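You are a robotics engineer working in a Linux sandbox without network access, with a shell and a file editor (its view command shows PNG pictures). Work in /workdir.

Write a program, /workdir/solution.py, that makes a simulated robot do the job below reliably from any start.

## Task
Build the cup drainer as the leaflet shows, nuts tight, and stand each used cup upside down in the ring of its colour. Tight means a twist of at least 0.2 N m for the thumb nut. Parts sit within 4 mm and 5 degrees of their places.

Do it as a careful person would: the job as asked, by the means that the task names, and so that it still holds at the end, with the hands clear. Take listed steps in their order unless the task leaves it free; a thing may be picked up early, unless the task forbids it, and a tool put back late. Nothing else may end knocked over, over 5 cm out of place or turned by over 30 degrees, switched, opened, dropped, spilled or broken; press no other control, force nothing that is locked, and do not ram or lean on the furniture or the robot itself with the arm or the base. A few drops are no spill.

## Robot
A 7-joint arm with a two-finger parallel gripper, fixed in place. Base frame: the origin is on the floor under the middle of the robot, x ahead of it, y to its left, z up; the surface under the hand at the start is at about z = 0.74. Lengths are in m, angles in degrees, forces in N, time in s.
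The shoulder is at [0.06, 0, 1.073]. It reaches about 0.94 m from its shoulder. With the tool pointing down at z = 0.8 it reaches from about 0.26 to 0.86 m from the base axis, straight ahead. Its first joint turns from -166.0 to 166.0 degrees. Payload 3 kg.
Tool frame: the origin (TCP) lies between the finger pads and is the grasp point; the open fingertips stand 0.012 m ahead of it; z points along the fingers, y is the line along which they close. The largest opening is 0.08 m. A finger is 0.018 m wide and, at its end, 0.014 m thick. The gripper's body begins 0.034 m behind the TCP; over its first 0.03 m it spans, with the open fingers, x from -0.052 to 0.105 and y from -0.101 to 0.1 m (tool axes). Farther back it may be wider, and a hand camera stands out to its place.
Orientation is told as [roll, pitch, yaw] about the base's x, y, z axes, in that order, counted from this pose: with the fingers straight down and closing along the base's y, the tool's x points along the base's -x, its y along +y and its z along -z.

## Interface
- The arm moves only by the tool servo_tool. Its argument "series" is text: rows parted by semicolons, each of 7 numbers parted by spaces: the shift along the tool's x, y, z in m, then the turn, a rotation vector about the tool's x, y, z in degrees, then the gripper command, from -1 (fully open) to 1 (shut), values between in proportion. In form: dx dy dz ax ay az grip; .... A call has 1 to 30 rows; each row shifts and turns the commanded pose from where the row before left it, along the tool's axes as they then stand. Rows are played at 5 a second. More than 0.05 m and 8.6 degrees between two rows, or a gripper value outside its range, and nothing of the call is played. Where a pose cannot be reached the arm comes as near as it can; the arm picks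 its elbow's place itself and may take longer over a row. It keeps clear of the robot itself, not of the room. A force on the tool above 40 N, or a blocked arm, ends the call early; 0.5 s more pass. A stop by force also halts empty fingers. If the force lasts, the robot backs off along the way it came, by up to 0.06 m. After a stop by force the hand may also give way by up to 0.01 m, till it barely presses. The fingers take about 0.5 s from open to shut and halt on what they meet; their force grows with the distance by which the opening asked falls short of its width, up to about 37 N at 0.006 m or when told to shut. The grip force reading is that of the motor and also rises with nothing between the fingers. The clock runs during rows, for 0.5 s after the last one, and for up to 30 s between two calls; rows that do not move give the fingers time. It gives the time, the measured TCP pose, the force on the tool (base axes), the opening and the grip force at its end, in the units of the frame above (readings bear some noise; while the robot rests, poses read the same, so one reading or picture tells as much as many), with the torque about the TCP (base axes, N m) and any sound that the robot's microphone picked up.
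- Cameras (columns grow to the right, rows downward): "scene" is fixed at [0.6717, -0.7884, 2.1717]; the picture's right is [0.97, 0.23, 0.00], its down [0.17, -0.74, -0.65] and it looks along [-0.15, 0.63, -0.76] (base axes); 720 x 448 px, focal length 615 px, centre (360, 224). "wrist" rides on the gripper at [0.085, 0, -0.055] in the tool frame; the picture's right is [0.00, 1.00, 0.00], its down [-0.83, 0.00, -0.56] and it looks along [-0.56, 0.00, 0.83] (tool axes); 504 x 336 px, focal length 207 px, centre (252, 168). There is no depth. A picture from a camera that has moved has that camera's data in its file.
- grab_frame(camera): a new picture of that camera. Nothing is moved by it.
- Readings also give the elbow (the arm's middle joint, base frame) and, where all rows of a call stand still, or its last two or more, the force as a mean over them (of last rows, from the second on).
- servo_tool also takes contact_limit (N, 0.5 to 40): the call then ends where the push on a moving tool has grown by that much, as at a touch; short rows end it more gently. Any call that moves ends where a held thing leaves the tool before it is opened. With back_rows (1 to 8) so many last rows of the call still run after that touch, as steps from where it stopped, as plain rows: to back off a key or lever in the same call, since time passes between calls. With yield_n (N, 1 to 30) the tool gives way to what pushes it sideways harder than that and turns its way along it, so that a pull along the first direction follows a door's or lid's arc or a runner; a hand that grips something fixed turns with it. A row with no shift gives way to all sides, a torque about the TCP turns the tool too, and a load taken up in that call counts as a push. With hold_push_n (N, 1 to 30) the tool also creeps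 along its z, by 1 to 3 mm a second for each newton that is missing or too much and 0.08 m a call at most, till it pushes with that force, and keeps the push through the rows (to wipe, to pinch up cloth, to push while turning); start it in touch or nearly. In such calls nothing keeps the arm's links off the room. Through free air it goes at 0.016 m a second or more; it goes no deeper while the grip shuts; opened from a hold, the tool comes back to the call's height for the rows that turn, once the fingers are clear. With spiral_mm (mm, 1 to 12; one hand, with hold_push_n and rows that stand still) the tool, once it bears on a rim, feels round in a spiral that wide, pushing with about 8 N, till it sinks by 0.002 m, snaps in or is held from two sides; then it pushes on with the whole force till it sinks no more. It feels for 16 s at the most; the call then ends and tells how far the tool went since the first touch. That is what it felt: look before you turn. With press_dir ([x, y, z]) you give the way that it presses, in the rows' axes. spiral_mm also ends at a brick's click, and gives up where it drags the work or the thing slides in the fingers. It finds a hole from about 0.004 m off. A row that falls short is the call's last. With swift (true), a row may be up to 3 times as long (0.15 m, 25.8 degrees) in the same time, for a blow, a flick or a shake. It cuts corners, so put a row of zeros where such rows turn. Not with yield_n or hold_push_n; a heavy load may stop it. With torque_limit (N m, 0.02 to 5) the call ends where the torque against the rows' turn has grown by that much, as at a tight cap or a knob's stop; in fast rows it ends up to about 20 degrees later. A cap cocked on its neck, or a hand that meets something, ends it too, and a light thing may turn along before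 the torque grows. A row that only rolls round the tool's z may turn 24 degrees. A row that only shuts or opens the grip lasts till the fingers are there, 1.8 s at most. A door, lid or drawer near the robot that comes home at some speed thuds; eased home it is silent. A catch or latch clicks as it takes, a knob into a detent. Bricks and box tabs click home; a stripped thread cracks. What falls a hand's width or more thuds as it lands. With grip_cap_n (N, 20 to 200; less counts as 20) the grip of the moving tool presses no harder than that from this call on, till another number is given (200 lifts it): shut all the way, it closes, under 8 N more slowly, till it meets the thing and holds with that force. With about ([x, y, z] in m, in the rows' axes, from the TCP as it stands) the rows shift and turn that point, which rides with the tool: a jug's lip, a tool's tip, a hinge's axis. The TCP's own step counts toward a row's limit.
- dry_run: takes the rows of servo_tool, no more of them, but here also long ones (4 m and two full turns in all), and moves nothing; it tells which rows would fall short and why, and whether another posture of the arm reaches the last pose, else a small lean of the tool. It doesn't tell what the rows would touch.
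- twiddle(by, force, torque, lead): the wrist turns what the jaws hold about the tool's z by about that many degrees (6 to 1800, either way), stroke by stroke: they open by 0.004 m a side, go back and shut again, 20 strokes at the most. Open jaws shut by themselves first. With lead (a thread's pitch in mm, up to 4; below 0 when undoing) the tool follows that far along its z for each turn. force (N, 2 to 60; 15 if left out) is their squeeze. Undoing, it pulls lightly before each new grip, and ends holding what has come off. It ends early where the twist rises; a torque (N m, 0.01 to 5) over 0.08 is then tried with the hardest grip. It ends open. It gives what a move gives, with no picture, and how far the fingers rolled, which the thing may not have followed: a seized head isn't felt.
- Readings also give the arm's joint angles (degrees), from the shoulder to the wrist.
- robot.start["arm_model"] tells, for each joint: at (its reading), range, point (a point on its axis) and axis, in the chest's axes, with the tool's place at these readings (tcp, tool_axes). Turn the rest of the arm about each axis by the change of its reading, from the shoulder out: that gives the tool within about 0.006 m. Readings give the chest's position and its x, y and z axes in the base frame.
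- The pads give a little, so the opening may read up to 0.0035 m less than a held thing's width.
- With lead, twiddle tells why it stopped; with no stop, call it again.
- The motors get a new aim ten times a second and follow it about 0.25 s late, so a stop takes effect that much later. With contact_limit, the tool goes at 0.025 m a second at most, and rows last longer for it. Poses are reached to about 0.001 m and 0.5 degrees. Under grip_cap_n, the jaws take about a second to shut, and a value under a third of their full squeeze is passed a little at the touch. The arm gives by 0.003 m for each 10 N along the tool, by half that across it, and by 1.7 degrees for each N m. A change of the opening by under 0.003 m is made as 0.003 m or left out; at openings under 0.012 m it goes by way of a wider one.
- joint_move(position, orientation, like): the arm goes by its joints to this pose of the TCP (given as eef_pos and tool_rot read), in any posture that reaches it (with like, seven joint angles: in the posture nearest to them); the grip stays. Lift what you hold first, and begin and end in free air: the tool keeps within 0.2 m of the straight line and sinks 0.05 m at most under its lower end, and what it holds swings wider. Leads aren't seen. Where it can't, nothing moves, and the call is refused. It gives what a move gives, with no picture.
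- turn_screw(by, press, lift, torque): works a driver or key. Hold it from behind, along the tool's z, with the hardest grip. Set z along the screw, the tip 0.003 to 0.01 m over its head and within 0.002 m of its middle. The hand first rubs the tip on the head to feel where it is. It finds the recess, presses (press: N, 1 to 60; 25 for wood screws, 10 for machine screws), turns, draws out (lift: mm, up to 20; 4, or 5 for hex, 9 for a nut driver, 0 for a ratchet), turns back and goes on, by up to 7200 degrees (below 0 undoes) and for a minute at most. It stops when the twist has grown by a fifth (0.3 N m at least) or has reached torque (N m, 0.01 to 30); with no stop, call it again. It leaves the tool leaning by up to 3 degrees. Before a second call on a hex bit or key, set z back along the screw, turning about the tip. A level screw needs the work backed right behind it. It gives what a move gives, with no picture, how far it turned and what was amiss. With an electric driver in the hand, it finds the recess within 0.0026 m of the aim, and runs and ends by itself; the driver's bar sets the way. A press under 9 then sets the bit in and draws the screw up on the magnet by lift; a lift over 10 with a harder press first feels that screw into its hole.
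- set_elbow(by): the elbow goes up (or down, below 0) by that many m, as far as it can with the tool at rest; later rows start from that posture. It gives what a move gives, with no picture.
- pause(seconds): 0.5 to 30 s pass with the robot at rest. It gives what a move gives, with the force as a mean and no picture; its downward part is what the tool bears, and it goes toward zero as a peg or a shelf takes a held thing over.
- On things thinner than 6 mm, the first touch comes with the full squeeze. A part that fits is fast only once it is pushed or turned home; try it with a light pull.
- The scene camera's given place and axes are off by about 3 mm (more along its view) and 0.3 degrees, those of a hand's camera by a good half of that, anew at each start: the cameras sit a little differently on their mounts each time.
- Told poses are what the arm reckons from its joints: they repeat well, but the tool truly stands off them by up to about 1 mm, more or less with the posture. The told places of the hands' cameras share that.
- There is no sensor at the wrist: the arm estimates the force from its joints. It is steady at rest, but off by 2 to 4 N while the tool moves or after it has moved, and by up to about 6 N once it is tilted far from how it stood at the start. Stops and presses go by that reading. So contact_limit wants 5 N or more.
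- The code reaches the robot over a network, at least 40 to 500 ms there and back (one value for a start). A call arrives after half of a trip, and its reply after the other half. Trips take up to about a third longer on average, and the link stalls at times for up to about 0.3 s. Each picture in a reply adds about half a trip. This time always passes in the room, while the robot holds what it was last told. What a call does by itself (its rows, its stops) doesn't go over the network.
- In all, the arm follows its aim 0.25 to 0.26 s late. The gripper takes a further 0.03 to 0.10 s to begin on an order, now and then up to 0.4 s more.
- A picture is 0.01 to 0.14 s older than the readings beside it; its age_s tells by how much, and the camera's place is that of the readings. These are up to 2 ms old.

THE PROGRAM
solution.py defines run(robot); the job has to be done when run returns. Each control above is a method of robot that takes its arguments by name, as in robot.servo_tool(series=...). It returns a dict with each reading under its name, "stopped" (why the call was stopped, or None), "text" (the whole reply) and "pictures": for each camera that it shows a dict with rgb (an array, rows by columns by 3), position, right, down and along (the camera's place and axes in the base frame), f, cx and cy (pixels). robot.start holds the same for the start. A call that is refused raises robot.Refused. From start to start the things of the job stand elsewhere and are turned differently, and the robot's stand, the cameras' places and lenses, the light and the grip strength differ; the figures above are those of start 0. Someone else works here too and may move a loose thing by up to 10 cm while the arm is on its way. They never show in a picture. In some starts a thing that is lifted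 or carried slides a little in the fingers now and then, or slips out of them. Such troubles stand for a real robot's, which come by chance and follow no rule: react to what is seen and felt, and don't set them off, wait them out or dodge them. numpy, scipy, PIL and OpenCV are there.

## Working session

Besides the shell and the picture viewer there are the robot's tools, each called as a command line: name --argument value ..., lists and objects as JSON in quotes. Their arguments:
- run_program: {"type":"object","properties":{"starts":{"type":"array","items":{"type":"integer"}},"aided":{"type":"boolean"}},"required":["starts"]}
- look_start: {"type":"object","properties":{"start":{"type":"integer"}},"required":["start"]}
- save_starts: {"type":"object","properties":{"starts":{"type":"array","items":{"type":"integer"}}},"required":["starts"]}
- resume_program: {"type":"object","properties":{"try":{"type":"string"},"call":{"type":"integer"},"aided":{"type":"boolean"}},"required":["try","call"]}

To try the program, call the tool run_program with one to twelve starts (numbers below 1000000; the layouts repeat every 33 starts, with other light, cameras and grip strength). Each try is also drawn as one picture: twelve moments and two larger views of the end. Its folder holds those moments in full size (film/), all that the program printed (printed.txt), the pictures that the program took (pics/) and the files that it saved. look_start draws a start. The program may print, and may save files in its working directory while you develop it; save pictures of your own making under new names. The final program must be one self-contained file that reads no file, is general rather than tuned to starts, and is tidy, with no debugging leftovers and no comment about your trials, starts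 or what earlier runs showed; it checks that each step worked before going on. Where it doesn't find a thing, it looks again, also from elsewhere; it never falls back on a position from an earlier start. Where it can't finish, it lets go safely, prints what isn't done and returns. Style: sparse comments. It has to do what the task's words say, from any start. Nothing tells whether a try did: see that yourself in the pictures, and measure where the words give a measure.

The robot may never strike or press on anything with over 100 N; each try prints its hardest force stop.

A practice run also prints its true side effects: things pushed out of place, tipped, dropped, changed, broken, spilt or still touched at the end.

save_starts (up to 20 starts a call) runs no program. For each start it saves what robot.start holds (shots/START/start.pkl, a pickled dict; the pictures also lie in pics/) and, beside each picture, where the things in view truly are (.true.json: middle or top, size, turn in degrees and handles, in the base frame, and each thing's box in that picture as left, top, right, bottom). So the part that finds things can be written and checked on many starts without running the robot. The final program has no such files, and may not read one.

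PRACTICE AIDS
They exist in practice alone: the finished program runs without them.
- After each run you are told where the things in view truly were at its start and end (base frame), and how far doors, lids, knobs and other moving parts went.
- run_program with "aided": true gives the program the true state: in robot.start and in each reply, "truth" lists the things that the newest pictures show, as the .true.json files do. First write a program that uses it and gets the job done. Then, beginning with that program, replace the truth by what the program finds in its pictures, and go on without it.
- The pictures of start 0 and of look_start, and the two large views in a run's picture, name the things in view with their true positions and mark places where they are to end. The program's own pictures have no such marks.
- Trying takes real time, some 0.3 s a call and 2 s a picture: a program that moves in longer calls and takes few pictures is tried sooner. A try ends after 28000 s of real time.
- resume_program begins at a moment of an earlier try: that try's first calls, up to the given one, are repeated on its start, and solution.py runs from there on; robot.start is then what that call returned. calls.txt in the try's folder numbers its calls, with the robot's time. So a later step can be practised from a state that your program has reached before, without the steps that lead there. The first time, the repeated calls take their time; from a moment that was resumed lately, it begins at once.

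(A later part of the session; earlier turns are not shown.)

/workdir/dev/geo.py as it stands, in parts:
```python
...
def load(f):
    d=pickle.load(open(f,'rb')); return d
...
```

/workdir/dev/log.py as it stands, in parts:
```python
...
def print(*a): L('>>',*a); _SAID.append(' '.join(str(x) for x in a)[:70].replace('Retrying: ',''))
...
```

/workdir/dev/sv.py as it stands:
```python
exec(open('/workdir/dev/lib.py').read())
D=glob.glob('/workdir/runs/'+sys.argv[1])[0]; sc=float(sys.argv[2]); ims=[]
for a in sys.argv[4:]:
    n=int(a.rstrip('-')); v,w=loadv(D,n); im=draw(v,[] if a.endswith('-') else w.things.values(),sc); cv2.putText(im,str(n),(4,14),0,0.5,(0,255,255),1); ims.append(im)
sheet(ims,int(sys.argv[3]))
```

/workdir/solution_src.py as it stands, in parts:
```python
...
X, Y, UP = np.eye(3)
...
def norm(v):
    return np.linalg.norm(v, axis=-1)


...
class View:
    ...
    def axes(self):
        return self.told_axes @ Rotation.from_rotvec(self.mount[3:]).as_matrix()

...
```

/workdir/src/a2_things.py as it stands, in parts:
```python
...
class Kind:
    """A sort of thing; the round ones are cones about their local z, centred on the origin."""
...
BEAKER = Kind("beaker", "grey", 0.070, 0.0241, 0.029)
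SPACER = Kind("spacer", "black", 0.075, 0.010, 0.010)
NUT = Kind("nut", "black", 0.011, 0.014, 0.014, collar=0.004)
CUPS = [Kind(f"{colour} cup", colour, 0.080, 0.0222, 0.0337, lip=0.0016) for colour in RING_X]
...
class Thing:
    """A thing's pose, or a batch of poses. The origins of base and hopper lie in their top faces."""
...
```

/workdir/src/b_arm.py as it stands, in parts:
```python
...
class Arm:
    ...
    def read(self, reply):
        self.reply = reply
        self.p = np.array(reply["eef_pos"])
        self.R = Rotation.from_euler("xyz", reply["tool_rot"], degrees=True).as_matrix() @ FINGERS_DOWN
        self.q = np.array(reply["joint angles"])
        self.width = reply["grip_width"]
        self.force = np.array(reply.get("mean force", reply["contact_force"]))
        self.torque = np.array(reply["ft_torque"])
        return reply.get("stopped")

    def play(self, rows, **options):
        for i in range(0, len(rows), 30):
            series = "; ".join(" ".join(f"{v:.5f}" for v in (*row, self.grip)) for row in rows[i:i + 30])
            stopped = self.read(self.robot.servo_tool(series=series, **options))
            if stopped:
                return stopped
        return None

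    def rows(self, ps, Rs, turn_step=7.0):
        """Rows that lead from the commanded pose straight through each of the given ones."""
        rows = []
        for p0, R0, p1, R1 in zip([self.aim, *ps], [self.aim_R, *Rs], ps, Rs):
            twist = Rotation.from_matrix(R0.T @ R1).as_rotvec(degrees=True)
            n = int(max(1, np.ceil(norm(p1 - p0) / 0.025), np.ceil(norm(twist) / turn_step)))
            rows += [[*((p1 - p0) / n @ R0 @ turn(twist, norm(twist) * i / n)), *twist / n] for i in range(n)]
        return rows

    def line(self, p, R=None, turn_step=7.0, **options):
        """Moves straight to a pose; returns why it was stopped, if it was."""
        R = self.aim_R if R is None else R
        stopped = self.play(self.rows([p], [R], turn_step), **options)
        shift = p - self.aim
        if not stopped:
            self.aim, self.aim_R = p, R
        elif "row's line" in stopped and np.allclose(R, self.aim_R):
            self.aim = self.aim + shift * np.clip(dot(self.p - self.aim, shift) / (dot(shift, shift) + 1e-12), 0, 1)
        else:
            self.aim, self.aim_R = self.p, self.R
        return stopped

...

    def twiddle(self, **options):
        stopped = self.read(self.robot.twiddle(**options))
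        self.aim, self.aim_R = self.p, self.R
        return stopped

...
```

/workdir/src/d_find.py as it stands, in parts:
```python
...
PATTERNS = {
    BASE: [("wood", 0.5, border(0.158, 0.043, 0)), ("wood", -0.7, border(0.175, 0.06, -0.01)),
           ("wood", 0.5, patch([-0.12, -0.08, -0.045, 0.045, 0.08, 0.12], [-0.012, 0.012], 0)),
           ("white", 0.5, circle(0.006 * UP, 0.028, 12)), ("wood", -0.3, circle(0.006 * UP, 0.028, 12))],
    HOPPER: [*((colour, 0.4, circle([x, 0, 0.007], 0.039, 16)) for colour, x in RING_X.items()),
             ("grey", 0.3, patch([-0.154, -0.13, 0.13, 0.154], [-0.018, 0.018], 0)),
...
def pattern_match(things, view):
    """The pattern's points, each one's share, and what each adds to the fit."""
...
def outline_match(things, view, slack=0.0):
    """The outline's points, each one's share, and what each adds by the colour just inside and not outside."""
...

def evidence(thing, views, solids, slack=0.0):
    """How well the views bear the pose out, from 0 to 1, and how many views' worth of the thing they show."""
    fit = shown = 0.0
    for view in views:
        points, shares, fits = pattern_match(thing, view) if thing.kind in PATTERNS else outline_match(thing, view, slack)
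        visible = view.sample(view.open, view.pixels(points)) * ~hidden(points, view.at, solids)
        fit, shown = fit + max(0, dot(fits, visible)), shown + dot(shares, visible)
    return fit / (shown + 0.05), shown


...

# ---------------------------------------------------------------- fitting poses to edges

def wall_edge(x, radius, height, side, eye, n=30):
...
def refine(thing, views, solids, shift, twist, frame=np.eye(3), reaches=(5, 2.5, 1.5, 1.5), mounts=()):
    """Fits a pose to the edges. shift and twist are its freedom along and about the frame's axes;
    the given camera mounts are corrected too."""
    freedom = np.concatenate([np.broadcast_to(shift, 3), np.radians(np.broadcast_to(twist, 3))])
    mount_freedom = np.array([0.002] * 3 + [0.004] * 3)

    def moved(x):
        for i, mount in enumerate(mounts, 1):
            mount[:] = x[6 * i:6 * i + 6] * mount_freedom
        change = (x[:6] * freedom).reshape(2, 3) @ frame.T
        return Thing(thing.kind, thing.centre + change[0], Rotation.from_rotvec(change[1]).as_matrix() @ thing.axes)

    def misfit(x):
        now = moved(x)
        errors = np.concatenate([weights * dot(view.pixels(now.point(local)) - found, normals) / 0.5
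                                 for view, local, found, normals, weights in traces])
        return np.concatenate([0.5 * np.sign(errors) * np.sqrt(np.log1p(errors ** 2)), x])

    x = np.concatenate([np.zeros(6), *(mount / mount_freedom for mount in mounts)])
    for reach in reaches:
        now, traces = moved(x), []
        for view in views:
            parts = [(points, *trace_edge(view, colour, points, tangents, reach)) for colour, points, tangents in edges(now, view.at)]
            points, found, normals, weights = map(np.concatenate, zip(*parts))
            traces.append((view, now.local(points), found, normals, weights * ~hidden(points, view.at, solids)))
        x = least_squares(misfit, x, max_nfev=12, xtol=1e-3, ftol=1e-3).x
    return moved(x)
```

run_program --starts '[0,2,9,13,20,29]' --aided true

```text
start 0: the program ran to its end; ended at 280 s after 280 calls; force stops 0; side effects: none; picture: runs/020_start0/film.png
truly, at the start (base frame, m): catch beaker middle [0.53, 0.139, 0.775], turned 65.0 degrees; drain hopper middle [0.381, 0.291, 0.765], turned -44.0 degrees; spacer tube middle [0.544, 0.026, 0.777], turned 55.0 degrees; spacer tube middle [0.71, 0.38, 0.777], turned 96.0 degrees; used orange cup middle [0.503, 0.571, 0.78], turned -19.0 degrees; used teal cup middle [0.315, 0.561, 0.78], turned -12.0 degrees; used green cup middle [0.229, 0.473, 0.78], turned -65.0 degrees; thumb nut middle [0.789, 0.294, 0.747], turned 24.0 degrees; thumb nut middle [0.69, 0.188, 0.747], turned -1.0 degrees
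truly, at the end (base frame, m): catch beaker middle [0.53, 0.139, 0.775], turned 65.0 degrees; drain hopper middle [0.381, 0.291, 0.765], turned -44.0 degrees; spacer tube middle [0.544, 0.026, 0.777], turned 55.0 degrees; spacer tube middle [0.71, 0.38, 0.777], turned 96.0 degrees; used orange cup middle [0.549, 0.525, 0.78], turned -17.0 degrees; used teal cup middle [0.313, 0.563, 0.78], turned -11.0 degrees; used green cup middle [0.229, 0.473, 0.78], turned -67.0 degrees; thumb nut middle [0.789, 0.294, 0.747], turned 24.0 degrees; thumb nut middle [0.69, 0.188, 0.747], turned -1.0 degrees
truly, parts that move: red mailer left inner wall turns from 90 (shut) to 0 (open) degrees: 0 at the start, 0 to 0 on the way, 0 at the end; red mailer left wall top turns from 90 (shut) to 0 (open) degrees: 0 at the start, 0 to 0 on the way, 0 at the end; red mailer left back ear turns from 90 (shut) to 0 (open) degrees: 0 at the start, 0 to 0 on the way, 0 at the end; red mailer left outer wall turns from 90 (shut) to 0 (open) degrees: -0 at the start, -0 to -0 on the way, -0 at the end; red mailer left lid wing turns from 90 (shut) to 0 (open) degrees: 0 at the start, 0 to 0 on the way, 0 at the end; red mailer left front ear turns from 90 (shut) to 0 (open) degrees: -0 at the start, -0 to -0 on the way, -0 at the end; red mailer back wall turns from 90 (shut) to 0 (open) degrees: -0 at the start, -0 to -0 on the way, -0 at the end

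start 2: the program ran to its end; ended at 365 s after 263 calls; force stops 0; side effects: none; picture: runs/020_start2/film.png
truly, at the start (base frame, m): catch beaker middle [0.497, 0.123, 0.775], turned 58.0 degrees; drain hopper middle [0.32, 0.284, 0.765], turned -37.0 degrees; spacer tube middle [0.455, 0.477, 0.777], turned 84.0 degrees; spacer tube middle [0.719, 0.367, 0.777], turned -172.0 degrees; used orange cup middle [0.365, 0.561, 0.78], turned 35.0 degrees; used teal cup middle [0.235, 0.57, 0.78], turned -56.0 degrees; used green cup middle [0.142, 0.459, 0.78], turned 127.0 degrees; thumb nut middle [0.727, 0.239, 0.747], turned 65.0 degrees; thumb nut middle [0.573, 0.414, 0.747], turned -164.0 degrees
truly, at the end (base frame, m): catch beaker middle [0.497, 0.123, 0.775], turned 58.0 degrees; drain hopper middle [0.32, 0.284, 0.765], turned -37.0 degrees; spacer tube middle [0.455, 0.477, 0.777], turned 84.0 degrees; spacer tube middle [0.719, 0.367, 0.777], turned -172.0 degrees; used orange cup middle [0.366, 0.56, 0.78], turned 36.0 degrees; used teal cup middle [0.234, 0.569, 0.78], turned -55.0 degrees; used green cup middle [0.14, 0.458, 0.78], turned 128.0 degrees; thumb nut middle [0.727, 0.239, 0.747], turned 65.0 degrees; thumb nut middle [0.573, 0.414, 0.747], turned -164.0 degrees
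truly, parts that move: red mailer left inner wall turns from 90 (shut) to 0 (open) degrees: 0 at the start, 0 to 0 on the way, 0 at the end; red mailer left wall top turns from 90 (shut) to 0 (open) degrees: 0 at the start, 0 to 0 on the way, 0 at the end; red mailer left outer wall turns from 90 (shut) to 0 (open) degrees: -0 at the start, -0 to -0 on the way, -0 at the end; red mailer left back ear turns from 90 (shut) to 0 (open) degrees: 0 at the start, 0 to 0 on the way, 0 at the end; red mailer left front ear turns from 90 (shut) to 0 (open) degrees: -0 at the start, -0 to -0 on the way, -0 at the end; red mailer left lid wing turns from 90 (shut) to 0 (open) degrees: 0 at the start, 0 to 0 on the way, 0 at the end

start 9: the program ran to its end; ended at 269 s after 264 calls; force stops 0; side effects: none; picture: runs/020_start9/film.png
truly, at the start (base frame, m): catch beaker middle [0.598, 0.083, 0.775], turned -54.0 degrees; drain hopper middle [0.377, 0.295, 0.765], turned -34.0 degrees; spacer tube middle [0.594, 0.194, 0.777], turned -143.0 degrees; spacer tube middle [0.807, 0.253, 0.777], turned 24.0 degrees; used orange cup middle [0.299, 0.547, 0.78], turned 19.0 degrees; used teal cup middle [0.41, 0.61, 0.78], turned -138.0 degrees; used green cup middle [0.238, 0.463, 0.78], turned -130.0 degrees; thumb nut middle [0.641, 0.327, 0.747], turned 18.0 degrees; thumb nut middle [0.61, 0.424, 0.747], turned -129.0 degrees
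truly, at the end (base frame, m): catch beaker middle [0.598, 0.083, 0.775], turned -54.0 degrees; drain hopper middle [0.377, 0.295, 0.765], turned -34.0 degrees; spacer tube middle [0.594, 0.194, 0.777], turned -143.0 degrees; spacer tube middle [0.807, 0.253, 0.777], turned 24.0 degrees; used orange cup middle [0.298, 0.545, 0.78], turned 19.0 degrees; used teal cup middle [0.41, 0.609, 0.78], turned -138.0 degrees; used green cup middle [0.237, 0.461, 0.78], turned -130.0 degrees; thumb nut middle [0.641, 0.327, 0.747], turned 18.0 degrees; thumb nut middle [0.61, 0.424, 0.747], turned -129.0 degrees
truly, parts that move: red mailer left inner wall turns from 90 (shut) to 0 (open) degrees: 0 at the start, 0 to 0 on the way, 0 at the end; red mailer left wall top turns from 90 (shut) to 0 (open) degrees: 0 at the start, 0 to 0 on the way, 0 at the end; red mailer left front ear turns from 90 (shut) to 0 (open) degrees: -0 at the start, -0 to -0 on the way, -0 at the end; red mailer left outer wall turns from 90 (shut) to 0 (open) degrees: -0 at the start, -0 to -0 on the way, -0 at the end; red mailer left back ear turns from 90 (shut) to 0 (open) degrees: 0 at the start, 0 to 0 on the way, 0 at the end; red mailer front wall turns from 90 (shut) to 0 (open) degrees: 0 at the start, 0 to 0 on the way, 0 at the end

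start 13: the program ran to its end; ended at 368 s after 265 calls; force stops 0; side effects: drainer cup orange broken; picture: runs/020_start13/film.png
truly, at the start (base frame, m): catch beaker middle [0.771, 0.244, 0.775], turned 149.0 degrees; drain hopper middle [0.387, 0.274, 0.765], turned 121.0 degrees; spacer tube middle [0.64, 0.332, 0.777], turned 92.0 degrees; spacer tube middle [0.67, 0.172, 0.777], turned -122.0 degrees; used orange cup middle [0.327, 0.574, 0.78], turned 123.0 degrees; used teal cup middle [0.624, 0.43, 0.78], turned -83.0 degrees; used green cup middle [0.212, 0.48, 0.78], turned 13.0 degrees; thumb nut middle [0.536, 0.523, 0.747], turned 38.0 degrees; thumb nut middle [0.552, 0.151, 0.747], turned 25.0 degrees
truly, at the end (base frame, m): catch beaker middle [0.771, 0.244, 0.775], turned 149.0 degrees; drain hopper middle [0.387, 0.274, 0.765], turned 121.0 degrees; spacer tube middle [0.64, 0.332, 0.777], turned 92.0 degrees; spacer tube middle [0.67, 0.172, 0.777], turned -122.0 degrees; used orange cup middle [0.354, 0.569, 0.78], turned 124.0 degrees; used teal cup middle [0.624, 0.43, 0.78], turned -84.0 degrees; used green cup middle [0.212, 0.479, 0.78], turned 15.0 degrees; thumb nut middle [0.536, 0.523, 0.747], turned 38.0 degrees; thumb nut middle [0.552, 0.151, 0.747], turned 25.0 degrees; drainer leaflet middle [0.639, 0.656, 0.873], turned -43.0 degrees
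truly, parts that move: red mailer left inner wall turns from 90 (shut) to 0 (open) degrees: 0 at the start, 0 to 0 on the way, 0 at the end; red mailer left wall top turns from 90 (shut) to 0 (open) degrees: 0 at the start, 0 to 0 on the way, 0 at the end; red mailer left outer wall turns from 90 (shut) to 0 (open) degrees: -0 at the start, -0 to -0 on the way, -0 at the end; red mailer left back ear turns from 90 (shut) to 0 (open) degrees: 0 at the start, 0 to 0 on the way, 0 at the end; red mailer left front ear turns from 90 (shut) to 0 (open) degrees: -0 at the start, -0 to -0 on the way, -0 at the end; red mailer left lid wing turns from 90 (shut) to 0 (open) degrees: 0 at the start, 0 to 0 on the way, 0 at the end; red mailer back wall turns from 90 (shut) to 0 (open) degrees: -0 at the start, -0 to -0 on the way, -0 at the end; red mailer tuck flap turns from 90 (shut) to 0 (open) degrees: -0 at the start, -0 to -0 on the way, -0 at the end

start 20: the program ran to its end; ended at 311 s after 264 calls; force stops 0; side effects: none; picture: runs/020_start20/film.png
truly, at the start (base frame, m): catch beaker middle [0.563, 0.283, 0.775], turned 134.0 degrees; drain hopper middle [0.389, 0.439, 0.765], turned -45.0 degrees; spacer tube middle [0.692, 0.349, 0.777], turned -92.0 degrees; spacer tube middle [0.659, 0.536, 0.777], turned -135.0 degrees; used orange cup middle [0.217, 0.585, 0.78], turned 84.0 degrees; used teal cup middle [0.389, 0.788, 0.78], turned -109.0 degrees; used green cup middle [0.472, 0.72, 0.78], turned 127.0 degrees; thumb nut middle [0.677, 0.483, 0.757], turned -137.0 degrees; thumb nut middle [0.536, 0.645, 0.747], turned -19.0 degrees; red mailer left front ear middle [0.658, 0.134, 0.741], turned to -0.0 degrees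 (shut 90.0, open 0.0); red mailer left inner wall middle [0.666, 0.246, 0.741], turned to 0.0 degrees (shut 90.0, open 0.0)
truly, at the end (base frame, m): catch beaker middle [0.563, 0.283, 0.775], turned 134.0 degrees; drain hopper middle [0.389, 0.439, 0.765], turned -45.0 degrees; used orange cup middle [0.217, 0.583, 0.78], turned 85.0 degrees; used teal cup middle [0.39, 0.787, 0.78], turned -108.0 degrees; used green cup middle [0.472, 0.723, 0.78], turned 123.0 degrees; thumb nut middle [0.536, 0.645, 0.747], turned -19.0 degrees; drainer leaflet middle [0.661, 0.78, 0.873], turned -38.0 degrees; peg board middle [0.669, 0.435, 0.753], turned -40.0 degrees
truly, parts that move: red mailer left front ear turns from 90 (shut) to 0 (open) degrees: -0 at the start, -0 to -0 on the way, -0 at the end; red mailer left inner wall turns from 90 (shut) to 0 (open) degrees: 0 at the start, 0 to 0 on the way, 0 at the end; red mailer left wall top turns from 90 (shut) to 0 (open) degrees: 0 at the start, 0 to 0 on the way, 0 at the end; red mailer left outer wall turns from 90 (shut) to 0 (open) degrees: -0 at the start, -0 to -0 on the way, -0 at the end; red mailer left back ear turns from 90 (shut) to 0 (open) degrees: 0 at the start, 0 to 0 on the way, 0 at the end; red mailer left lid wing turns from 90 (shut) to 0 (open) degrees: 0 at the start, 0 to 0 on the way, 0 at the end; red mailer back wall turns from 90 (shut) to 0 (open) degrees: -0 at the start, -0 to -0 on the way, -0 at the end

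start 29: the program ran to its end; ended at 336 s after 260 calls; force stops 0; side effects: none; picture: runs/020_start29/film.png
truly, at the start (base frame, m): catch beaker middle [0.523, 0.081, 0.775], turned 73.0 degrees; drain hopper middle [0.396, 0.26, 0.765], turned -41.0 degrees; spacer tube middle [0.513, 0.481, 0.777], turned 60.0 degrees; spacer tube middle [0.56, 0.136, 0.777], turned 36.0 degrees; used orange cup middle [0.45, 0.567, 0.78], turned 8.0 degrees; used teal cup middle [0.372, 0.662, 0.78], turned 141.0 degrees; used green cup middle [0.232, 0.44, 0.78], turned 30.0 degrees; thumb nut middle [0.614, 0.415, 0.747], turned -42.0 degrees; thumb nut middle [0.647, 0.187, 0.757], turned -102.0 degrees
truly, at the end (base frame, m): catch beaker middle [0.523, 0.081, 0.775], turned 73.0 degrees; drain hopper middle [0.396, 0.26, 0.765], turned -41.0 degrees; spacer tube middle [0.513, 0.481, 0.777], turned 60.0 degrees; spacer tube middle [0.56, 0.136, 0.777], turned 36.0 degrees; used orange cup middle [0.45, 0.567, 0.78], turned 8.0 degrees; used teal cup middle [0.371, 0.662, 0.78], turned 140.0 degrees; used green cup middle [0.233, 0.441, 0.78], turned 31.0 degrees; thumb nut middle [0.614, 0.415, 0.747], turned -42.0 degrees; thumb nut middle [0.647, 0.187, 0.757], turned -102.0 degrees
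truly, parts that move: red mailer left inner wall turns from 90 (shut) to 0 (open) degrees: 0 at the start, 0 to 0 on the way, 0 at the end; red mailer left wall top turns from 90 (shut) to 0 (open) degrees: 0 at the start, 0 to 0 on the way, 0 at the end; red mailer left outer wall turns from 90 (shut) to 0 (open) degrees: -0 at the start, -0 to -0 on the way, -0 at the end; red mailer left back ear turns from 90 (shut) to 0 (open) degrees: 0 at the start, 0 to 0 on the way, 0 at the end; red mailer left front ear turns from 90 (shut) to 0 (open) degrees: -0 at the start, -0 to -0 on the way, -0 at the end; red mailer left lid wing turns from 90 (shut) to 0 (open) degrees: 0 at the start, 0 to 0 on the way, 0 at the end; red mailer back wall turns from 90 (shut) to 0 (open) degrees: -0 at the start, -0 to -0 on the way, -0 at the end
```

```bash
cd /workdir; for s in 0 2 13 29; do echo == $s; grep "^G\|^T\|TEXT\|STOP" runs/020_start$s/log.txt | cut -c1-130 | awk '/^G/{print $2,$3,$4,$5,$7,$8,$10,$13; next}{print}'; done; for s in 9 20; do grep "^T\|TEXT\|STOP" runs/020_start$s/log.txt | cut -c1-130; done
```

```text
== 0
T not where it was: orange cup
orange lean0 3 61.6/5.5 61.6/5.5 61.6/5.1 61.6/5.8 -29.6)
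orange lean0 5 59.9/12.3 59.9/12.4 59.9/12.0 59.9/11.7 -30.3)
orange lean0 6.5 59.1/15.8 59.1/16.1 59.1/16.0 59.1/15.8 -31.7)
orange lean0 5 59.9/11.8 59.6/12.0 59.6/11.7 59.6/12.2 -30.0)
orange lean0 8 58.0/18.0 58.0/17.7 58.0/17.6 57.7/18.2 -29.3)
orange lean0 10 56.6/18.5 56.6/18.9 56.6/18.3 56.6/18.4 -30.3)
teal lean30 3 60.8/7.6 60.8/7.5 60.8/7.7 60.8/7.2 -28.3)
teal lean30 5 59.9/12.5 59.9/12.5 59.9/12.8 59.9/12.6 -28.3)
teal lean30 6.5 59.1/16.1 59.1/15.6 59.1/15.8 59.1/16.0 -29.0)
teal lean30 5 59.6/12.4 59.6/11.6 59.6/11.8 59.6/11.7 -28.9)
teal lean30 8 58.0/19.3 57.7/18.8 57.7/18.0 57.7/18.6 -30.3)
teal lean30 10 56.6/21.6 56.0/19.3 56.0/19.3 56.0/19.6 -30.6)
green lean30 3 61.6/5.4 61.6/5.7 61.6/5.9 61.6/5.4 -30.5)
green lean30 5 59.9/11.2 59.9/12.1 59.9/11.6 59.9/11.6 -29.4)
green lean30 6.5 58.2/11.8 58.2/12.4 58.2/11.8 58.2/12.2 -30.1)
green lean30 5 59.6/6.5 59.6/6.2 59.6/5.7 59.6/5.5 -30.1)
green lean30 8 57.1/11.4 57.1/12.2 57.1/11.4 57.1/11.8 -30.5)
green lean30 10 55.2/16.7 55.4/14.5 55.4/15.0 55.4/14.8 -32.0)
== 2
orange lean0 3 61.3/5.2 61.3/6.2 61.3/6.1 61.3/5.5 -31.4)
orange lean0 5 60.5/8.4 60.5/8.8 60.5/8.8 60.5/8.8 -30.5)
orange lean0 6.5 59.7/13.3 59.7/12.8 59.5/12.8 59.5/12.8 -30.9)
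orange lean0 5 60.3/9.9 60.3/9.5 60.3/9.6 60.2/8.8 -31.0)
orange lean0 8 59.2/12.9 59.4/13.6 59.2/13.1 59.2/13.1 -30.8)
orange lean0 10 57.8/18.8 57.4/18.8 57.4/19.0 57.4/18.8 -30.1)
teal lean30 3 61.6/5.5 61.6/5.0 61.6/4.2 61.4/4.7 -28.7)
teal lean30 5 60.5/9.3 60.5/9.2 60.5/9.0 60.5/8.9 -29.8)
teal lean30 6.5 59.5/13.3 59.5/13.4 59.5/13.8 59.4/13.4 -28.9)
teal lean30 5 60.0/8.7 60.0/8.6 60.0/8.7 60.0/8.3 -28.5)
teal lean30 8 57.9/12.3 58.1/12.5 58.1/12.7 58.1/12.3 -30.3)
teal lean30 10 56.3/12.3 56.6/12.7 56.6/13.0 56.6/13.0 -31.3)
green lean30 3 61.4/5.4 61.4/5.5 61.4/5.7 61.4/5.4 -29.1)
green lean30 5 60.6/9.4 60.6/8.9 60.5/9.1 60.5/8.8 -28.4)
green lean30 6.5 59.4/11.2 59.4/10.6 59.4/10.9 59.4/11.2 -30.3)
green lean30 5 60.2/6.5 60.2/6.9 60.2/6.9 60.0/7.0 -30.4)
green lean30 8 58.1/15.6 57.8/12.4 57.8/11.9 57.8/12.6 -31.5)
green lean30 10 56.3/11.6 56.5/12.2 56.5/12.6 56.5/12.1 -31.4)
== 13
orange lean0 3 61.9/5.0 61.9/5.8 61.9/5.3 61.7/4.8 -29.1)
orange lean0 5 61.0/10.0 61.0/10.0 61.0/9.7 61.0/9.1 -28.1)
orange lean0 6.5 60.5/13.8 60.5/13.4 60.5/13.4 60.5/13.9 -27.2)
orange lean0 5 61.2/10.5 61.2/10.8 61.2/11.2 61.2/10.8 -25.7)
orange lean0 8 60.2/16.5 60.2/16.8 60.2/16.6 60.2/17.6 -24.5)
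  TEXT servo_tool heard: crack
orange lean0 10 60.0/21.0 58.3/17.7 58.3/17.6 58.3/18.2 -24.0)
teal lean30 3 61.9/5.7 61.9/5.4 61.9/5.7 61.9/5.6 -29.3)
teal lean30 5 60.7/10.0 60.7/9.7 60.7/9.5 60.7/10.4 -29.2)
teal lean30 6.5 60.2/13.0 60.2/13.1 60.2/13.7 60.2/12.8 -29.1)
teal lean30 5 60.5/9.6 60.5/10.5 60.5/10.7 60.5/10.3 -29.4)
teal lean30 8 59.5/15.9 59.3/15.3 59.3/15.9 59.3/15.5 -29.4)
teal lean30 10 58.3/16.4 58.3/16.4 58.3/17.1 58.3/16.4 -29.4)
green lean30 3 61.7/4.8 61.7/4.3 61.4/4.3 61.4/5.2 -29.8)
green lean30 5 60.5/9.4 60.2/9.4 60.2/9.5 60.2/9.5 -30.3)
green lean30 6.5 59.5/10.1 59.5/10.1 59.5/9.9 59.5/10.0 -31.2)
green lean30 5 60.2/9.9 60.2/9.0 60.2/8.5 60.2/9.2 -30.6)
green lean30 8 59.0/14.3 59.0/13.5 59.0/14.0 59.0/14.8 -30.5)
green lean30 10 57.6/15.7 57.4/15.1 57.4/15.0 57.4/15.6 -31.7)
== 29
orange lean0 3 61.4/2.7 61.4/3.0 61.4/2.0 61.4/2.6 -29.3)
orange lean0 5 59.9/6.6 59.9/6.1 59.9/6.5 59.9/6.3 -28.5)
orange lean0 6.5 59.2/9.2 59.2/9.2 59.2/9.2 59.2/9.1 -29.4)
orange lean0 5 59.6/6.8 59.6/6.4 59.6/6.3 59.6/5.8 -30.8)
orange lean0 8 58.5/11.2 58.5/11.6 58.5/11.6 58.5/11.8 -29.9)
orange lean0 10 56.2/11.2 56.2/11.4 56.2/11.3 56.2/11.1 -30.9)
teal lean30 3 61.4/4.5 61.4/5.0 61.4/4.8 61.4/4.0 -29.1)
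teal lean30 5 60.7/7.5 60.7/7.6 60.7/7.4 60.7/7.2 -29.0)
teal lean30 6.5 59.6/12.1 59.6/12.5 59.6/12.1 59.6/11.6 -29.0)
teal lean30 5 60.3/8.1 60.3/8.1 60.3/8.7 60.3/8.0 -29.0)
teal lean30 8 59.2/14.3 59.2/11.7 59.2/12.6 59.2/12.5 -29.2)
teal lean30 10 57.0/11.5 57.0/12.2 57.0/12.6 57.0/12.1 -29.2)
green lean30 3 62.2/6.8 62.2/6.4 62.2/6.3 61.8/6.9 -28.4)
green lean30 5 61.1/10.7 61.1/10.6 61.1/10.5 61.1/10.7 -28.5)
green lean30 6.5 60.3/13.0 60.3/13.1 60.3/12.7 60.3/12.5 -29.2)
green lean30 5 60.7/9.5 60.7/9.7 60.7/10.0 60.7/9.6 -29.9)
green lean30 8 59.6/13.7 59.6/13.6 59.6/13.4 59.6/14.0 -30.5)
green lean30 10 58.1/18.2 58.1/17.5 58.1/17.7 58.1/17.6 -32.1)
  STOP servo_tool stopped in row 2: the held thing left the tool; the commanded pose is now the measured one
  STOP servo_tool stopped in row 2: the held thing left the tool; the commanded pose is now the measured one
```

```bash
cd /workdir && for s in 9 20; do echo == $s; grep "^G\|^T\|TEXT\|STOP" runs/020_start$s/log.txt | cut -c1-130 | grep -B1 -A2 STOP; done; grep -h "^G" runs/020_start{9,20}/log.txt | awk '$4==5{printf "%s ",$7}'
```

```text
== 9
G orange lean0 10 57.5/14.5 57.5/14.4 57.5/15.1 57.5/14.1 57.5/14.4 57.5/13.6 (-0.5 0.1 -29.9)
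  STOP servo_tool stopped in row 2: the held thing left the tool; the commanded pose is now the measured one
G teal lean30 3 60.9/5.2 61.2/2.6 61.2/3.9 61.2/3.8 61.2/4.1 61.2/4.0 (0.1 -0.7 -29.8)
G teal lean30 5 60.2/8.0 60.2/8.1 60.2/8.1 60.2/7.5 60.2/7.7 60.2/7.9 (0.1 0.2 -29.7)
== 20
G teal lean30 10 56.8/19.0 57.1/14.8 57.1/14.4 57.1/14.7 57.1/14.6 57.1/14.5 (0.8 0.6 -30.6)
  STOP servo_tool stopped in row 2: the held thing left the tool; the commanded pose is now the measured one
G green lean30 3 61.5/5.0 61.5/4.9 61.5/4.4 59.8/5.2 60.2/5.5 60.2/6.0 (3.1 -1.0 -32.6) 0/5
G green lean30 5 60.2/8.3 60.2/7.9 60.2/8.5 59.5/7.3 59.5/7.6 59.5/7.6 (-1.9 -1.0 -32.6) 0/2
60.9/9.4 60.5/9.2 60.2/8.1 60.2/7.9 60.2/7.7 59.8/7.8 60.5/10.2 60.5/9.8 60.5/9.8 60.2/10.6 60.2/8.5 59.8/8.3 
```

```bash
cd /workdir && python - <<'E'
import pickle,glob,json
for n in list(range(47,55))+list(range(78,84)):
    d=pickle.load(open(f'/workdir/runs/018_start3/v{n:03d}.pkl','rb'))
    print(n,d['by'],d['call'],[(t['centre'],t['yaw'],t['tilt']) for t in d['truth'] if ('orange' if n<60 else 'teal') in t['name']])
for f in sorted(glob.glob('shots/*/pics/*scene.true.json')+glob.glob('shots/*/*scene.true.json')):
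    T=json.load(open(f)); T=T if isinstance(T,list) else T.get('things',T)
    s=[(t['name'][:6],t.get('tilt'),t['centre'][2]) for t in T if t.get('tilt') and 'mailer' not in t['name'] and 'leaflet' not in t['name']]
    if s: print(f.split('/')[1],s)
E
python dev/sv.py 018_start3 1 3 47 48 49 50 51 52
```

```text
47 new 307 [([0.679, 0.028, 0.788], 179.0, 82)]
48 new 315 [([0.664, 0.016, 0.771], -166.0, 81)]
49 new 320 [([0.664, 0.016, 0.771], -166.0, 81)]
50 new 323 [([0.664, 0.016, 0.771], -166.0, 81)]
51 new 327 [([0.664, 0.016, 0.771], -166.0, 81)]
52 new 331 [([0.664, 0.016, 0.771], -166.0, 81)]
53 new 335 [([0.664, 0.016, 0.771], -166.0, 81)]
54 new 341 [([0.663, 0.015, 0.802], -167.0, 81)]
78 new 551 [([0.442, 0.617, 0.78], -94.0, 0)]
79 new 556 [([0.442, 0.618, 0.81], -94.0, 0)]
80 new 564 [([0.677, 0.028, 0.788], -12.0, 80)]
81 new 572 [([0.671, 0.028, 0.771], -9.0, 81)]
82 new 579 [([0.671, 0.028, 0.771], -9.0, 81)]
83 new 583 [([0.671, 0.028, 0.771], -9.0, 81)]
14 [('spacer', 81, 0.765)]
15 [('thumb ', 90, 0.754)]
16 [('thumb ', 19, 0.75)]
22 [('spacer', 86, 0.752)]
26 [('spacer', 47, 0.773)]
28 [('thumb ', 13, 0.749)]
4 [('spacer', 90, 0.77)]
```

View /workdir/view/a.png

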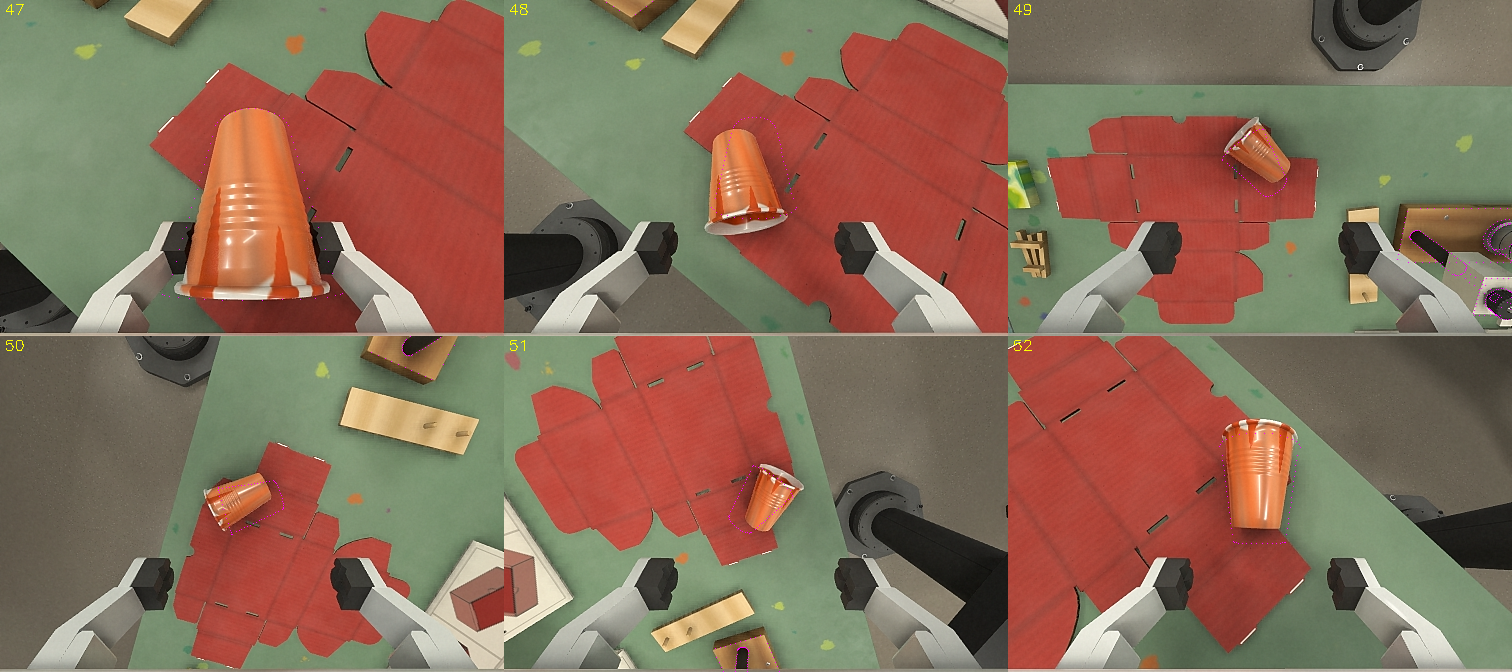

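```bash
cd /workdir && cat dev/t5.py dev/t4.py; ls runs shots | tr '\n' ' '; ls shots/0 shots/0/pics 2>/dev/null
```

```text
exec(open('/workdir/dev/lib.py').read())
def pad_edges(w,hx,tip,rear,back):
    out=[]
    for s in (-1,1):
        y0,y1=s*(w/2+0.0035),s*(w/2+back)
        for a,b in (([hx,y0,tip],[hx,y1,tip]),([hx,y1,tip],[hx,y1,rear]),([hx,y1,rear],[-hx,y1,rear]),([-hx,y1,rear],[-hx,y0,rear])):
            out.append(straight_edge(a,b,8))
    return np.vstack([o[0] for o in out]),np.vstack([o[1] for o in out])
D=[]
for s in range(33):
    P=pickle.load(open(f'shots/{s}/start.pkl','rb')); p=np.array(P['eef_pos']); R=Rotation.from_euler("xyz", P["tool_rot"], degrees=True).as_matrix() @ FINGERS_DOWN
    v=View(P["pictures"]["wrist"],np.zeros(6)); v.told_at=p+R@CAMERA_AT; D.append((v,p,R))
print(set(v.f for v,p,R in D))
g=np.array([0.009,0.012,-0.006,0.008]); M=np.zeros((33,3))
for reach in (9,6,4,2,1.5):
    tr=[]
    for (v,p,R),m in zip(D,M):
        v.mount[:3]=m; a,t=pad_edges(0.08,*g); px=v.pixels(p+a@R.T); tw=t@R.T
        n=unit(v.pixels(p+(a+1e-4*t)@R.T)-px)[:,::-1]*[1,-1]; c=np.repeat([px[:32].mean(0),px[32:].mean(0)],32,0); tw=tw*np.sign(dot(n,px-c))[:,None]
        tr.append(trace_edge(v,'black',p+a@R.T,tw,reach))
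    def res(x):
        r=[]
        for (v,p,R),m,(f,n,w) in zip(D,x[4:].reshape(-1,3),tr):
            v.mount[:3]=m*1e-3; r.append(w*dot(v.pixels(p+pad_edges(0.08,*(x[:4]*1e-3))[0]@R.T)-f,n))
        return np.concatenate(r+[x[4:]/1.7*0.3, x[4:].reshape(-1,3).mean(0)*30])
    x=least_squares(res,np.concatenate([g,M.ravel()])*1e3,loss='soft_l1',f_scale=0.4,max_nfev=15).x; g=x[:4]*1e-3; M=x[4:].reshape(-1,3)*1e-3
    r=res(x)[:33*64].reshape(33,64); print(reach,x[:4],np.median(abs(r)),M.std(0)*1e3,np.mean([t[2].mean() for t in tr]))
print(r.reshape(33,8,8).mean(0).round(1)); print((M[[0,15,16,18,22,25,26,27,28,30,31,4]]*1e3).round(1)); print(abs(r).mean(1).round(2))
exec(open('/workdir/dev/lib.py').read())
for D in RUNS:
    V,T,ms,mw=loadrun(D); t0=time.time(); w=World()
    assert w.find_base(V,(mw,ms)); w.find_surroundings(V); out=D[-7:]+str(w.table.ravel().round(2))
    for n in PARTS:
        if w.find(n,V): f,s=w.evidence(n,V); out+=f"|{PARTS[n].name[:3]} {f:.1f} {s:.1f} {terr(w.things[n],T)}"
        else: out+=f'|{n} NONE'
    print(out,round(time.time()-t0))
runs: 002_start1 004_start8 005_start3 006_start3 007_start3 008_start3 009_start3 010_start3 011_start3 012_start3 013_start3 014_start0 015_start14 015_start15 015_start16 015_start18 015_start22 015_start25 015_start26 015_start27 015_start28 015_start30 015_start31 015_start4 016_start3 017_start3 018_start3 019_start0 019_start13 019_start29 019_start9 020_start0 020_start13 020_start2 020_start20 020_start29 020_start9  shots: 0 1 10 11 12 13 14 15 16 17 18 19 2 20 21 22 23 24 25 26 27 28 29 3 30 31 32 4 5 6 7 8 9 shots/0:
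pics
start.pkl

shots/0/pics:
000_scene.json
000_scene.png
000_scene.true.json
000_wrist.json
000_wrist.png
000_wrist.true.json
```

```bash
cd /workdir && grep -v "joints allow" runs/018_start3/log.txt | sed -n '10,114p' | cut -c1-190 | grep -v "lower False" | sed -n '1,80p'
```

```text
[c17 v5 t20 cpu14] transfer beaker
[c17 v5 t20 cpu15] take [ 0.  0. 20.] lean-0.0 side0.0 yaw80 tilt-0 roll-0 cost0.1 q [ 38  52   0  82   0  47 -42]
  watch v6 0.82/1.0 (0.1 -0.4 0.5)
  watch v7 0.61/1.0 (-0.1 -0.6 0.4)
  hold v8 0.64/0.7 [ 0.6  0.2 20.5] lean0.5 side-0.3 w 0.0552 (0.6 -0.4 0.1)
[c30 v8 t48 cpu15] put base [0.    0.    0.035] tilt0
  hold v9 0.48/0.7 [ 0.6  0.2 20.2] lean0.3 side-0.2 w 0.0552 (0.4 0.1 0.3) 0/1
  sighted base [-0.3  0.1 -0.3] -0.08
  lower True [-0.2  0.4  1.1] yaw75 tilt1 roll0 F [0.4 1.5 3.5]
  left v10 0.58/1.0 off [-0.1  0.5  0.7] (-0.1 -0.6 0.5)
[c42 v10 t60 cpu15] transfer first spacer
[c42 v10 t60 cpu17] take [ 0.   0.  27.5] lean-0.0 side0.0 yaw62 tilt0 roll0 cost0.1 q [ 17  39   0 103   0  38 -45]
  watch v11 0.89/1.0 (-0.0 -0.8 1.1)
  watch v12 0.90/1.0 (-0.0 -0.8 0.6)
  hold v13 0.90/0.7 [-1.   0.3 28.5] lean0.5 side-0.3 w 0.0201 (0.7 -0.2 -0.6)
[c56 v13 t78 cpu17] put base [-0.142  0.     0.085] tilt0
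  hold v14 0.92/0.7 [-1.4  0.4 28.5] lean0.7 side-0.4 w 0.0201 (0.6 0.4 0.1) 0/1
  sighted base [-0.2 -0.5 -0.2] 0.02
  lower True [-0.   0.7  0.6] yaw94 tilt1 roll0 F [1.6 4.5 1.7]
  left v15 0.47/0.9 off [-0.1  1.  -0.5] (0.8 -0.2 -0.2)
[c69 v15 t94 cpu18] transfer second spacer
[c69 v15 t94 cpu19] take [ 0.   0.  27.5] lean-0.0 side0.0 yaw131 tilt-0 roll-0 cost0.2 q [  19   21    0  137    0   22 -111]
  watch v16 0.73/1.0 (0.0 -0.1 0.7)
  watch v17 0.77/1.0 (0.1 -0.2 0.3)
  hold v18 0.87/0.7 [-0.3  0.2 28.5] lean1.3 side0.0 w 0.0195 (-0.5 -0.8 -0.7) 1/0
[c83 v18 t112 cpu19] put base [0.142 0.    0.085] tilt0
  hold v19 0.80/0.7 [ 0.3  0.2 28. ] lean0.5 side-0.1 w 0.0192 (0.5 -1.0 -0.1) 1/1
  sighted base [-0.1 -0.3 -0.1] 0.03
  lower True [-0.3  0.2 -0. ] yaw158 tilt0 roll0 F [-0.1  1.6  0.5]
  left v20 0.59/0.9 off [-0.2  0.  -0.4] (0.4 -1.1 -0.0)
[c95 v20 t126 cpu20] transfer hopper
[c95 v20 t126 cpu20] take [ 0. 41.  1.] lean-0.0 side0.0 yaw46 tilt-0 roll0 cost0.4 q [ 37  21   0 144   0  15  -9]
  watch v21 0.93/1.0 (0.6 -0.1 -0.0) y-0.2
  watch v22 0.80/0.5 (0.5 -0.1 0.1) y-0.2
  hold v23 0.82/0.6 [ 0.4 41.3  0.9] lean-0.1 side-0.1 w 0.0195 (0.1 -0.3 -0.0) y-0.3
[c109 v23 t144 cpu20] put base [0.    0.    0.117] tilt0
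  hold v24 0.82/0.6 [ 0.5 41.3  0.9] lean-0.2 side-0.1 w 0.0195 (0.1 -0.1 -0.0) y0.1
  sighted base [-0.5 -0.  -0.4] -0.01
  lower True [0.9 0.  1.6] yaw45 tilt0 roll-0 F [ 1.3  0.9 -0.4]
  left v25 0.93/1.0 off [1.  0.1 0.8] (-0.1 -0.2 0.4) y-0.0
[c121 v25 t159 cpu21] transfer first nut
[c121 v25 t159 cpu21] take [0. 0. 5.] lean-0.0 side0.0 yaw58 tilt-0 roll0 cost0.2 q [ 14  34   0 125   0  21 -44]
  watch v26 0.89/1.0 (0.6 -1.1 0.5)
  watch v27 0.64/1.0 (0.6 -1.0 0.2)
  hold v28 0.90/0.6 [-1.3  0.3  6.3] lean1.7 side0.0 w 0.0276 (0.3 0.1 -1.4) 2/0
[c134 v28 t173 cpu22] put hopper [-0.142  0.     0.016] tilt0
  hold v29 0.45/0.6 [-1.4  0.1  6.3] lean2.3 side-0.1 w 0.0276 (0.1 0.4 -1.1) 1/2
  sighted hopper [ 0.9 -0.4 -0.2] -0.03
  hold v30 0.39/0.6 [-1.6  0.2  6.4] lean1.7 side-0.1 w 0.0276 (-0.1 0.1 -1.2) 1/3
  sighted hopper [ 0.9 -0.1 -0.3] -0.02
  hold v31 0.45/0.6 [-1.6  0.2  6.3] lean2.0 side-0.2 w 0.0276 (0.1 0.1 -0.9) 1/2
  sighted hopper [ 1.  -0.1 -0.3] -0.04
  lower True [-1.   0.7 -0.7] yaw145 tilt2 roll0 F [1.3 4.1 2.9]
  left v32 0.70/1.0 off [-1.7 -0.1 -0.8] (0.9 0.1 -1.1)
[c165 v32 t207 cpu22] tighten first nut
  twiddle 720.0 5 [0.3808, 0.4965, 0.8991] [0.2, 0.0, -45.7] [-0.04, 0.19, -0.02]
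  twiddle 720.0 6 [0.3809, 0.496, 0.8989] [-0.3, 0.1, 75.0] [0.09, 0.12, 0.04]
  twiddle 720.0 5 [0.3811, 0.4969, 0.8978] [0.1, 0.0, -45.8] [0.01, 0.26, 0.0]
  STOP twiddle the twist at the wrist rose to the torque asked for
  twiddle 230.0 5 [0.3809, 0.4958, 0.8992] [0.0, 0.2, 78.1] [-0.05, 0.49, -0.05]
  STOP servo_tool stopped in row 8: the torque grew by the amount asked; the commanded pose is now the measured one
 tightened [0.3806 0.4963 0.8857] (0.6 0.3 -0.3)
[c188 v33 t426 cpu23] transfer second nut
[c188 v33 t426 cpu23] take [0. 0. 9.] lean20.0 side0.0 yaw171 tilt20 roll0 cost2.2 q [  21   50    2   86   10   61 -154]
  watch v34 0.69/1.0 (0.5 -1.1 0.7)
  watch v35 0.77/1.0 (0.5 -1.0 0.5)
  hold v36 0.44/0.5 [-1.3  0.   9.7] lean20.0 side0.2 w 0.0273 (-1.2 -0.7 -0.1)
[c203 v36 t444 cpu23] put hopper [0.142 0.    0.016] tilt0
  hold v37 0.01/0.5 [-1.4  0.   9.8] lean20.2 side0.3 w 0.0273 (-0.9 0.4 -1.0) 0/1
  sighted hopper [ 0.4 -1.8 -0.3] -0.13
  hold v38 0.00/0.5 [-1.7  0.2 10.1] lean19.6 side0.4 w 0.0273 (-1.2 0.3 0.1)
  sighted hopper [ 0.2 -1.7 -0.3] -0.13
  hold v39 0.10/0.5 [-2.   0.2 10.2] lean18.8 side0.4 w 0.0273 (-1.4 0.0 -0.5)
  sighted hopper [ 0.3 -1.7 -0.3] -0.11
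  hold v40 0.05/0.5 [-2.1  0.2 10.1] lean17.1 side0.4 w 0.0273 (-1.6 0.1 -0.2) 2/0
  sighted hopper [ 0.3 -1.8 -0.4] -0.11
  hold v41 0.24/0.5 [-2.6  0.1 10.7] lean17.4 side0.3 w 0.0273 (-2.3 1.1 -0.8) 0/2
  sighted hopper [ 0.4 -1.5 -0.2] -0.12
  lower True [-0.   0.6 -0.6] yaw155 tilt17 roll-0 F [1.9 2.  1.3]
  left v42 0.57/1.0 off [-0.8  1.2 -0.2] (0.6 -1.2 -0.5)
```

```bash
cd /workdir && cp -r src src_ctx3 && python - <<'E'
import re
def sub(f,a,b,n=1):
    s=open(f).read(); assert s.count(a)>=1,(f,a); open(f,'w').write(s.replace(a,b) if n==0 else s.replace(a,b,n))
f='src/a2_things.py'
sub(f,'Kind("spacer", "black", 0.075, 0.010, 0.010)','Kind("spacer", "black", 0.075, 0.0099, 0.0099)')
sub(f,'Kind("nut", "black", 0.011, 0.014, 0.014, collar=0.004)','Kind("nut", "black", 0.011, 0.0138, 0.0138, collar=0.004)')

f='src/b_arm.py'
sub(f,'''        self.force = np.array(reply.get("mean force", reply["contact_force"]))
        self.torque = np.array(reply["ft_torque"])
''','''        self.squeeze = reply["gripper_force"]
''')
sub(f,'def rows(self, ps, Rs, turn_step=7.0):','def rows(self, ps, Rs, step=0.025, turn_step=7.0):')
sub(f,'np.ceil(norm(p1 - p0) / 0.025)','np.ceil(norm(p1 - p0) / step)')
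sub(f,'def line(self, p, R=None, turn_step=7.0, **options):','def line(self, p, R=None, step=0.025, turn_step=7.0, **options):')
sub(f,'self.rows([p], [R], turn_step)','self.rows([p], [R], step, turn_step)')
sub(f,'''    def twiddle(self, **options):''','''    def feel_down(self):
        """Presses down and feels round till the held thing sinks."""
        self.play([[0] * 6] * 5, hold_push_n=8, spiral_mm=4, press_dir=(-UP @ self.aim_R).tolist())
        self.aim = self.p

    def twiddle(self, **options):''')

f='src/d_find.py'
sub(f,'''def evidence(thing, views, solids, slack=0.0):''','''def match(things, view, slack=0.0):
    return pattern_match(things, view) if things.kind in PATTERNS else outline_match(things, view, slack)


def evidence(thing, views, solids, slack=0.0):''')
sub(f,'pattern_match(thing, view) if thing.kind in PATTERNS else outline_match(thing, view, slack)\n        visible','match(thing, view, slack)\n        visible')
sub(f,'''# ---------------------------------------------------------------- fitting poses to edges
''','''# ---------------------------------------------------------------- fitting poses to colours and edges

SCATTER = np.vstack([np.zeros(6), np.random.default_rng(0).normal(size=(400, 6))])


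def freedom_of(shift, twist):
    return np.concatenate([np.broadcast_to(shift, 3), np.radians(np.broadcast_to(twist, 3))])


def changed(thing, change, frame):
    """The thing shifted along and turned about the frame's axes."""
    return Thing(thing.kind, thing.centre + change[..., :3] @ frame.T,
                 Rotation.from_rotvec(change[..., 3:] @ frame.T).as_matrix() @ thing.axes)


def align(thing, views, shift, twist, frame=np.eye(3)):
    """Searches about a pose for the one whose colours fit best."""
    for scale in (1, 0.7, 0.45, 0.3, 0.2):
        things = changed(thing, scale * SCATTER * freedom_of(shift, twist), frame)
        scores = np.mean([match(things, view, 0.4 * scale * np.max(shift))[2].sum(-1) for view in views], 0)
        thing = things[np.argmax(scores - 0.01 * scale * norm(SCATTER))]
    return thing

''')
sub(f,'''    freedom = np.concatenate([np.broadcast_to(shift, 3), np.radians(np.broadcast_to(twist, 3))])
    mount_freedom = np.array([0.002] * 3 + [0.004] * 3)
''','''    freedom, mount_freedom = freedom_of(shift, twist), freedom_of(0.002, 0.23)
''')
sub(f,'''        change = (x[:6] * freedom).reshape(2, 3) @ frame.T
        return Thing(thing.kind, thing.centre + change[0], Rotation.from_rotvec(change[1]).as_matrix() @ thing.axes)
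''','''        return changed(thing, x[:6] * freedom, frame)
''')
E
grep -n "def fit\b\|def fit(" -A5 src/e_world.py | head -3
```

```text
79:    def fit(self, name, views, thing=None, twist=2.0):
80-        """The pose near the given or known one that fits the views best."""
81-        thing = refine(thing or self.things[name], views, self.solids(name), [0.005, 0.005, 0.0015], [twist, twist, 8])
```

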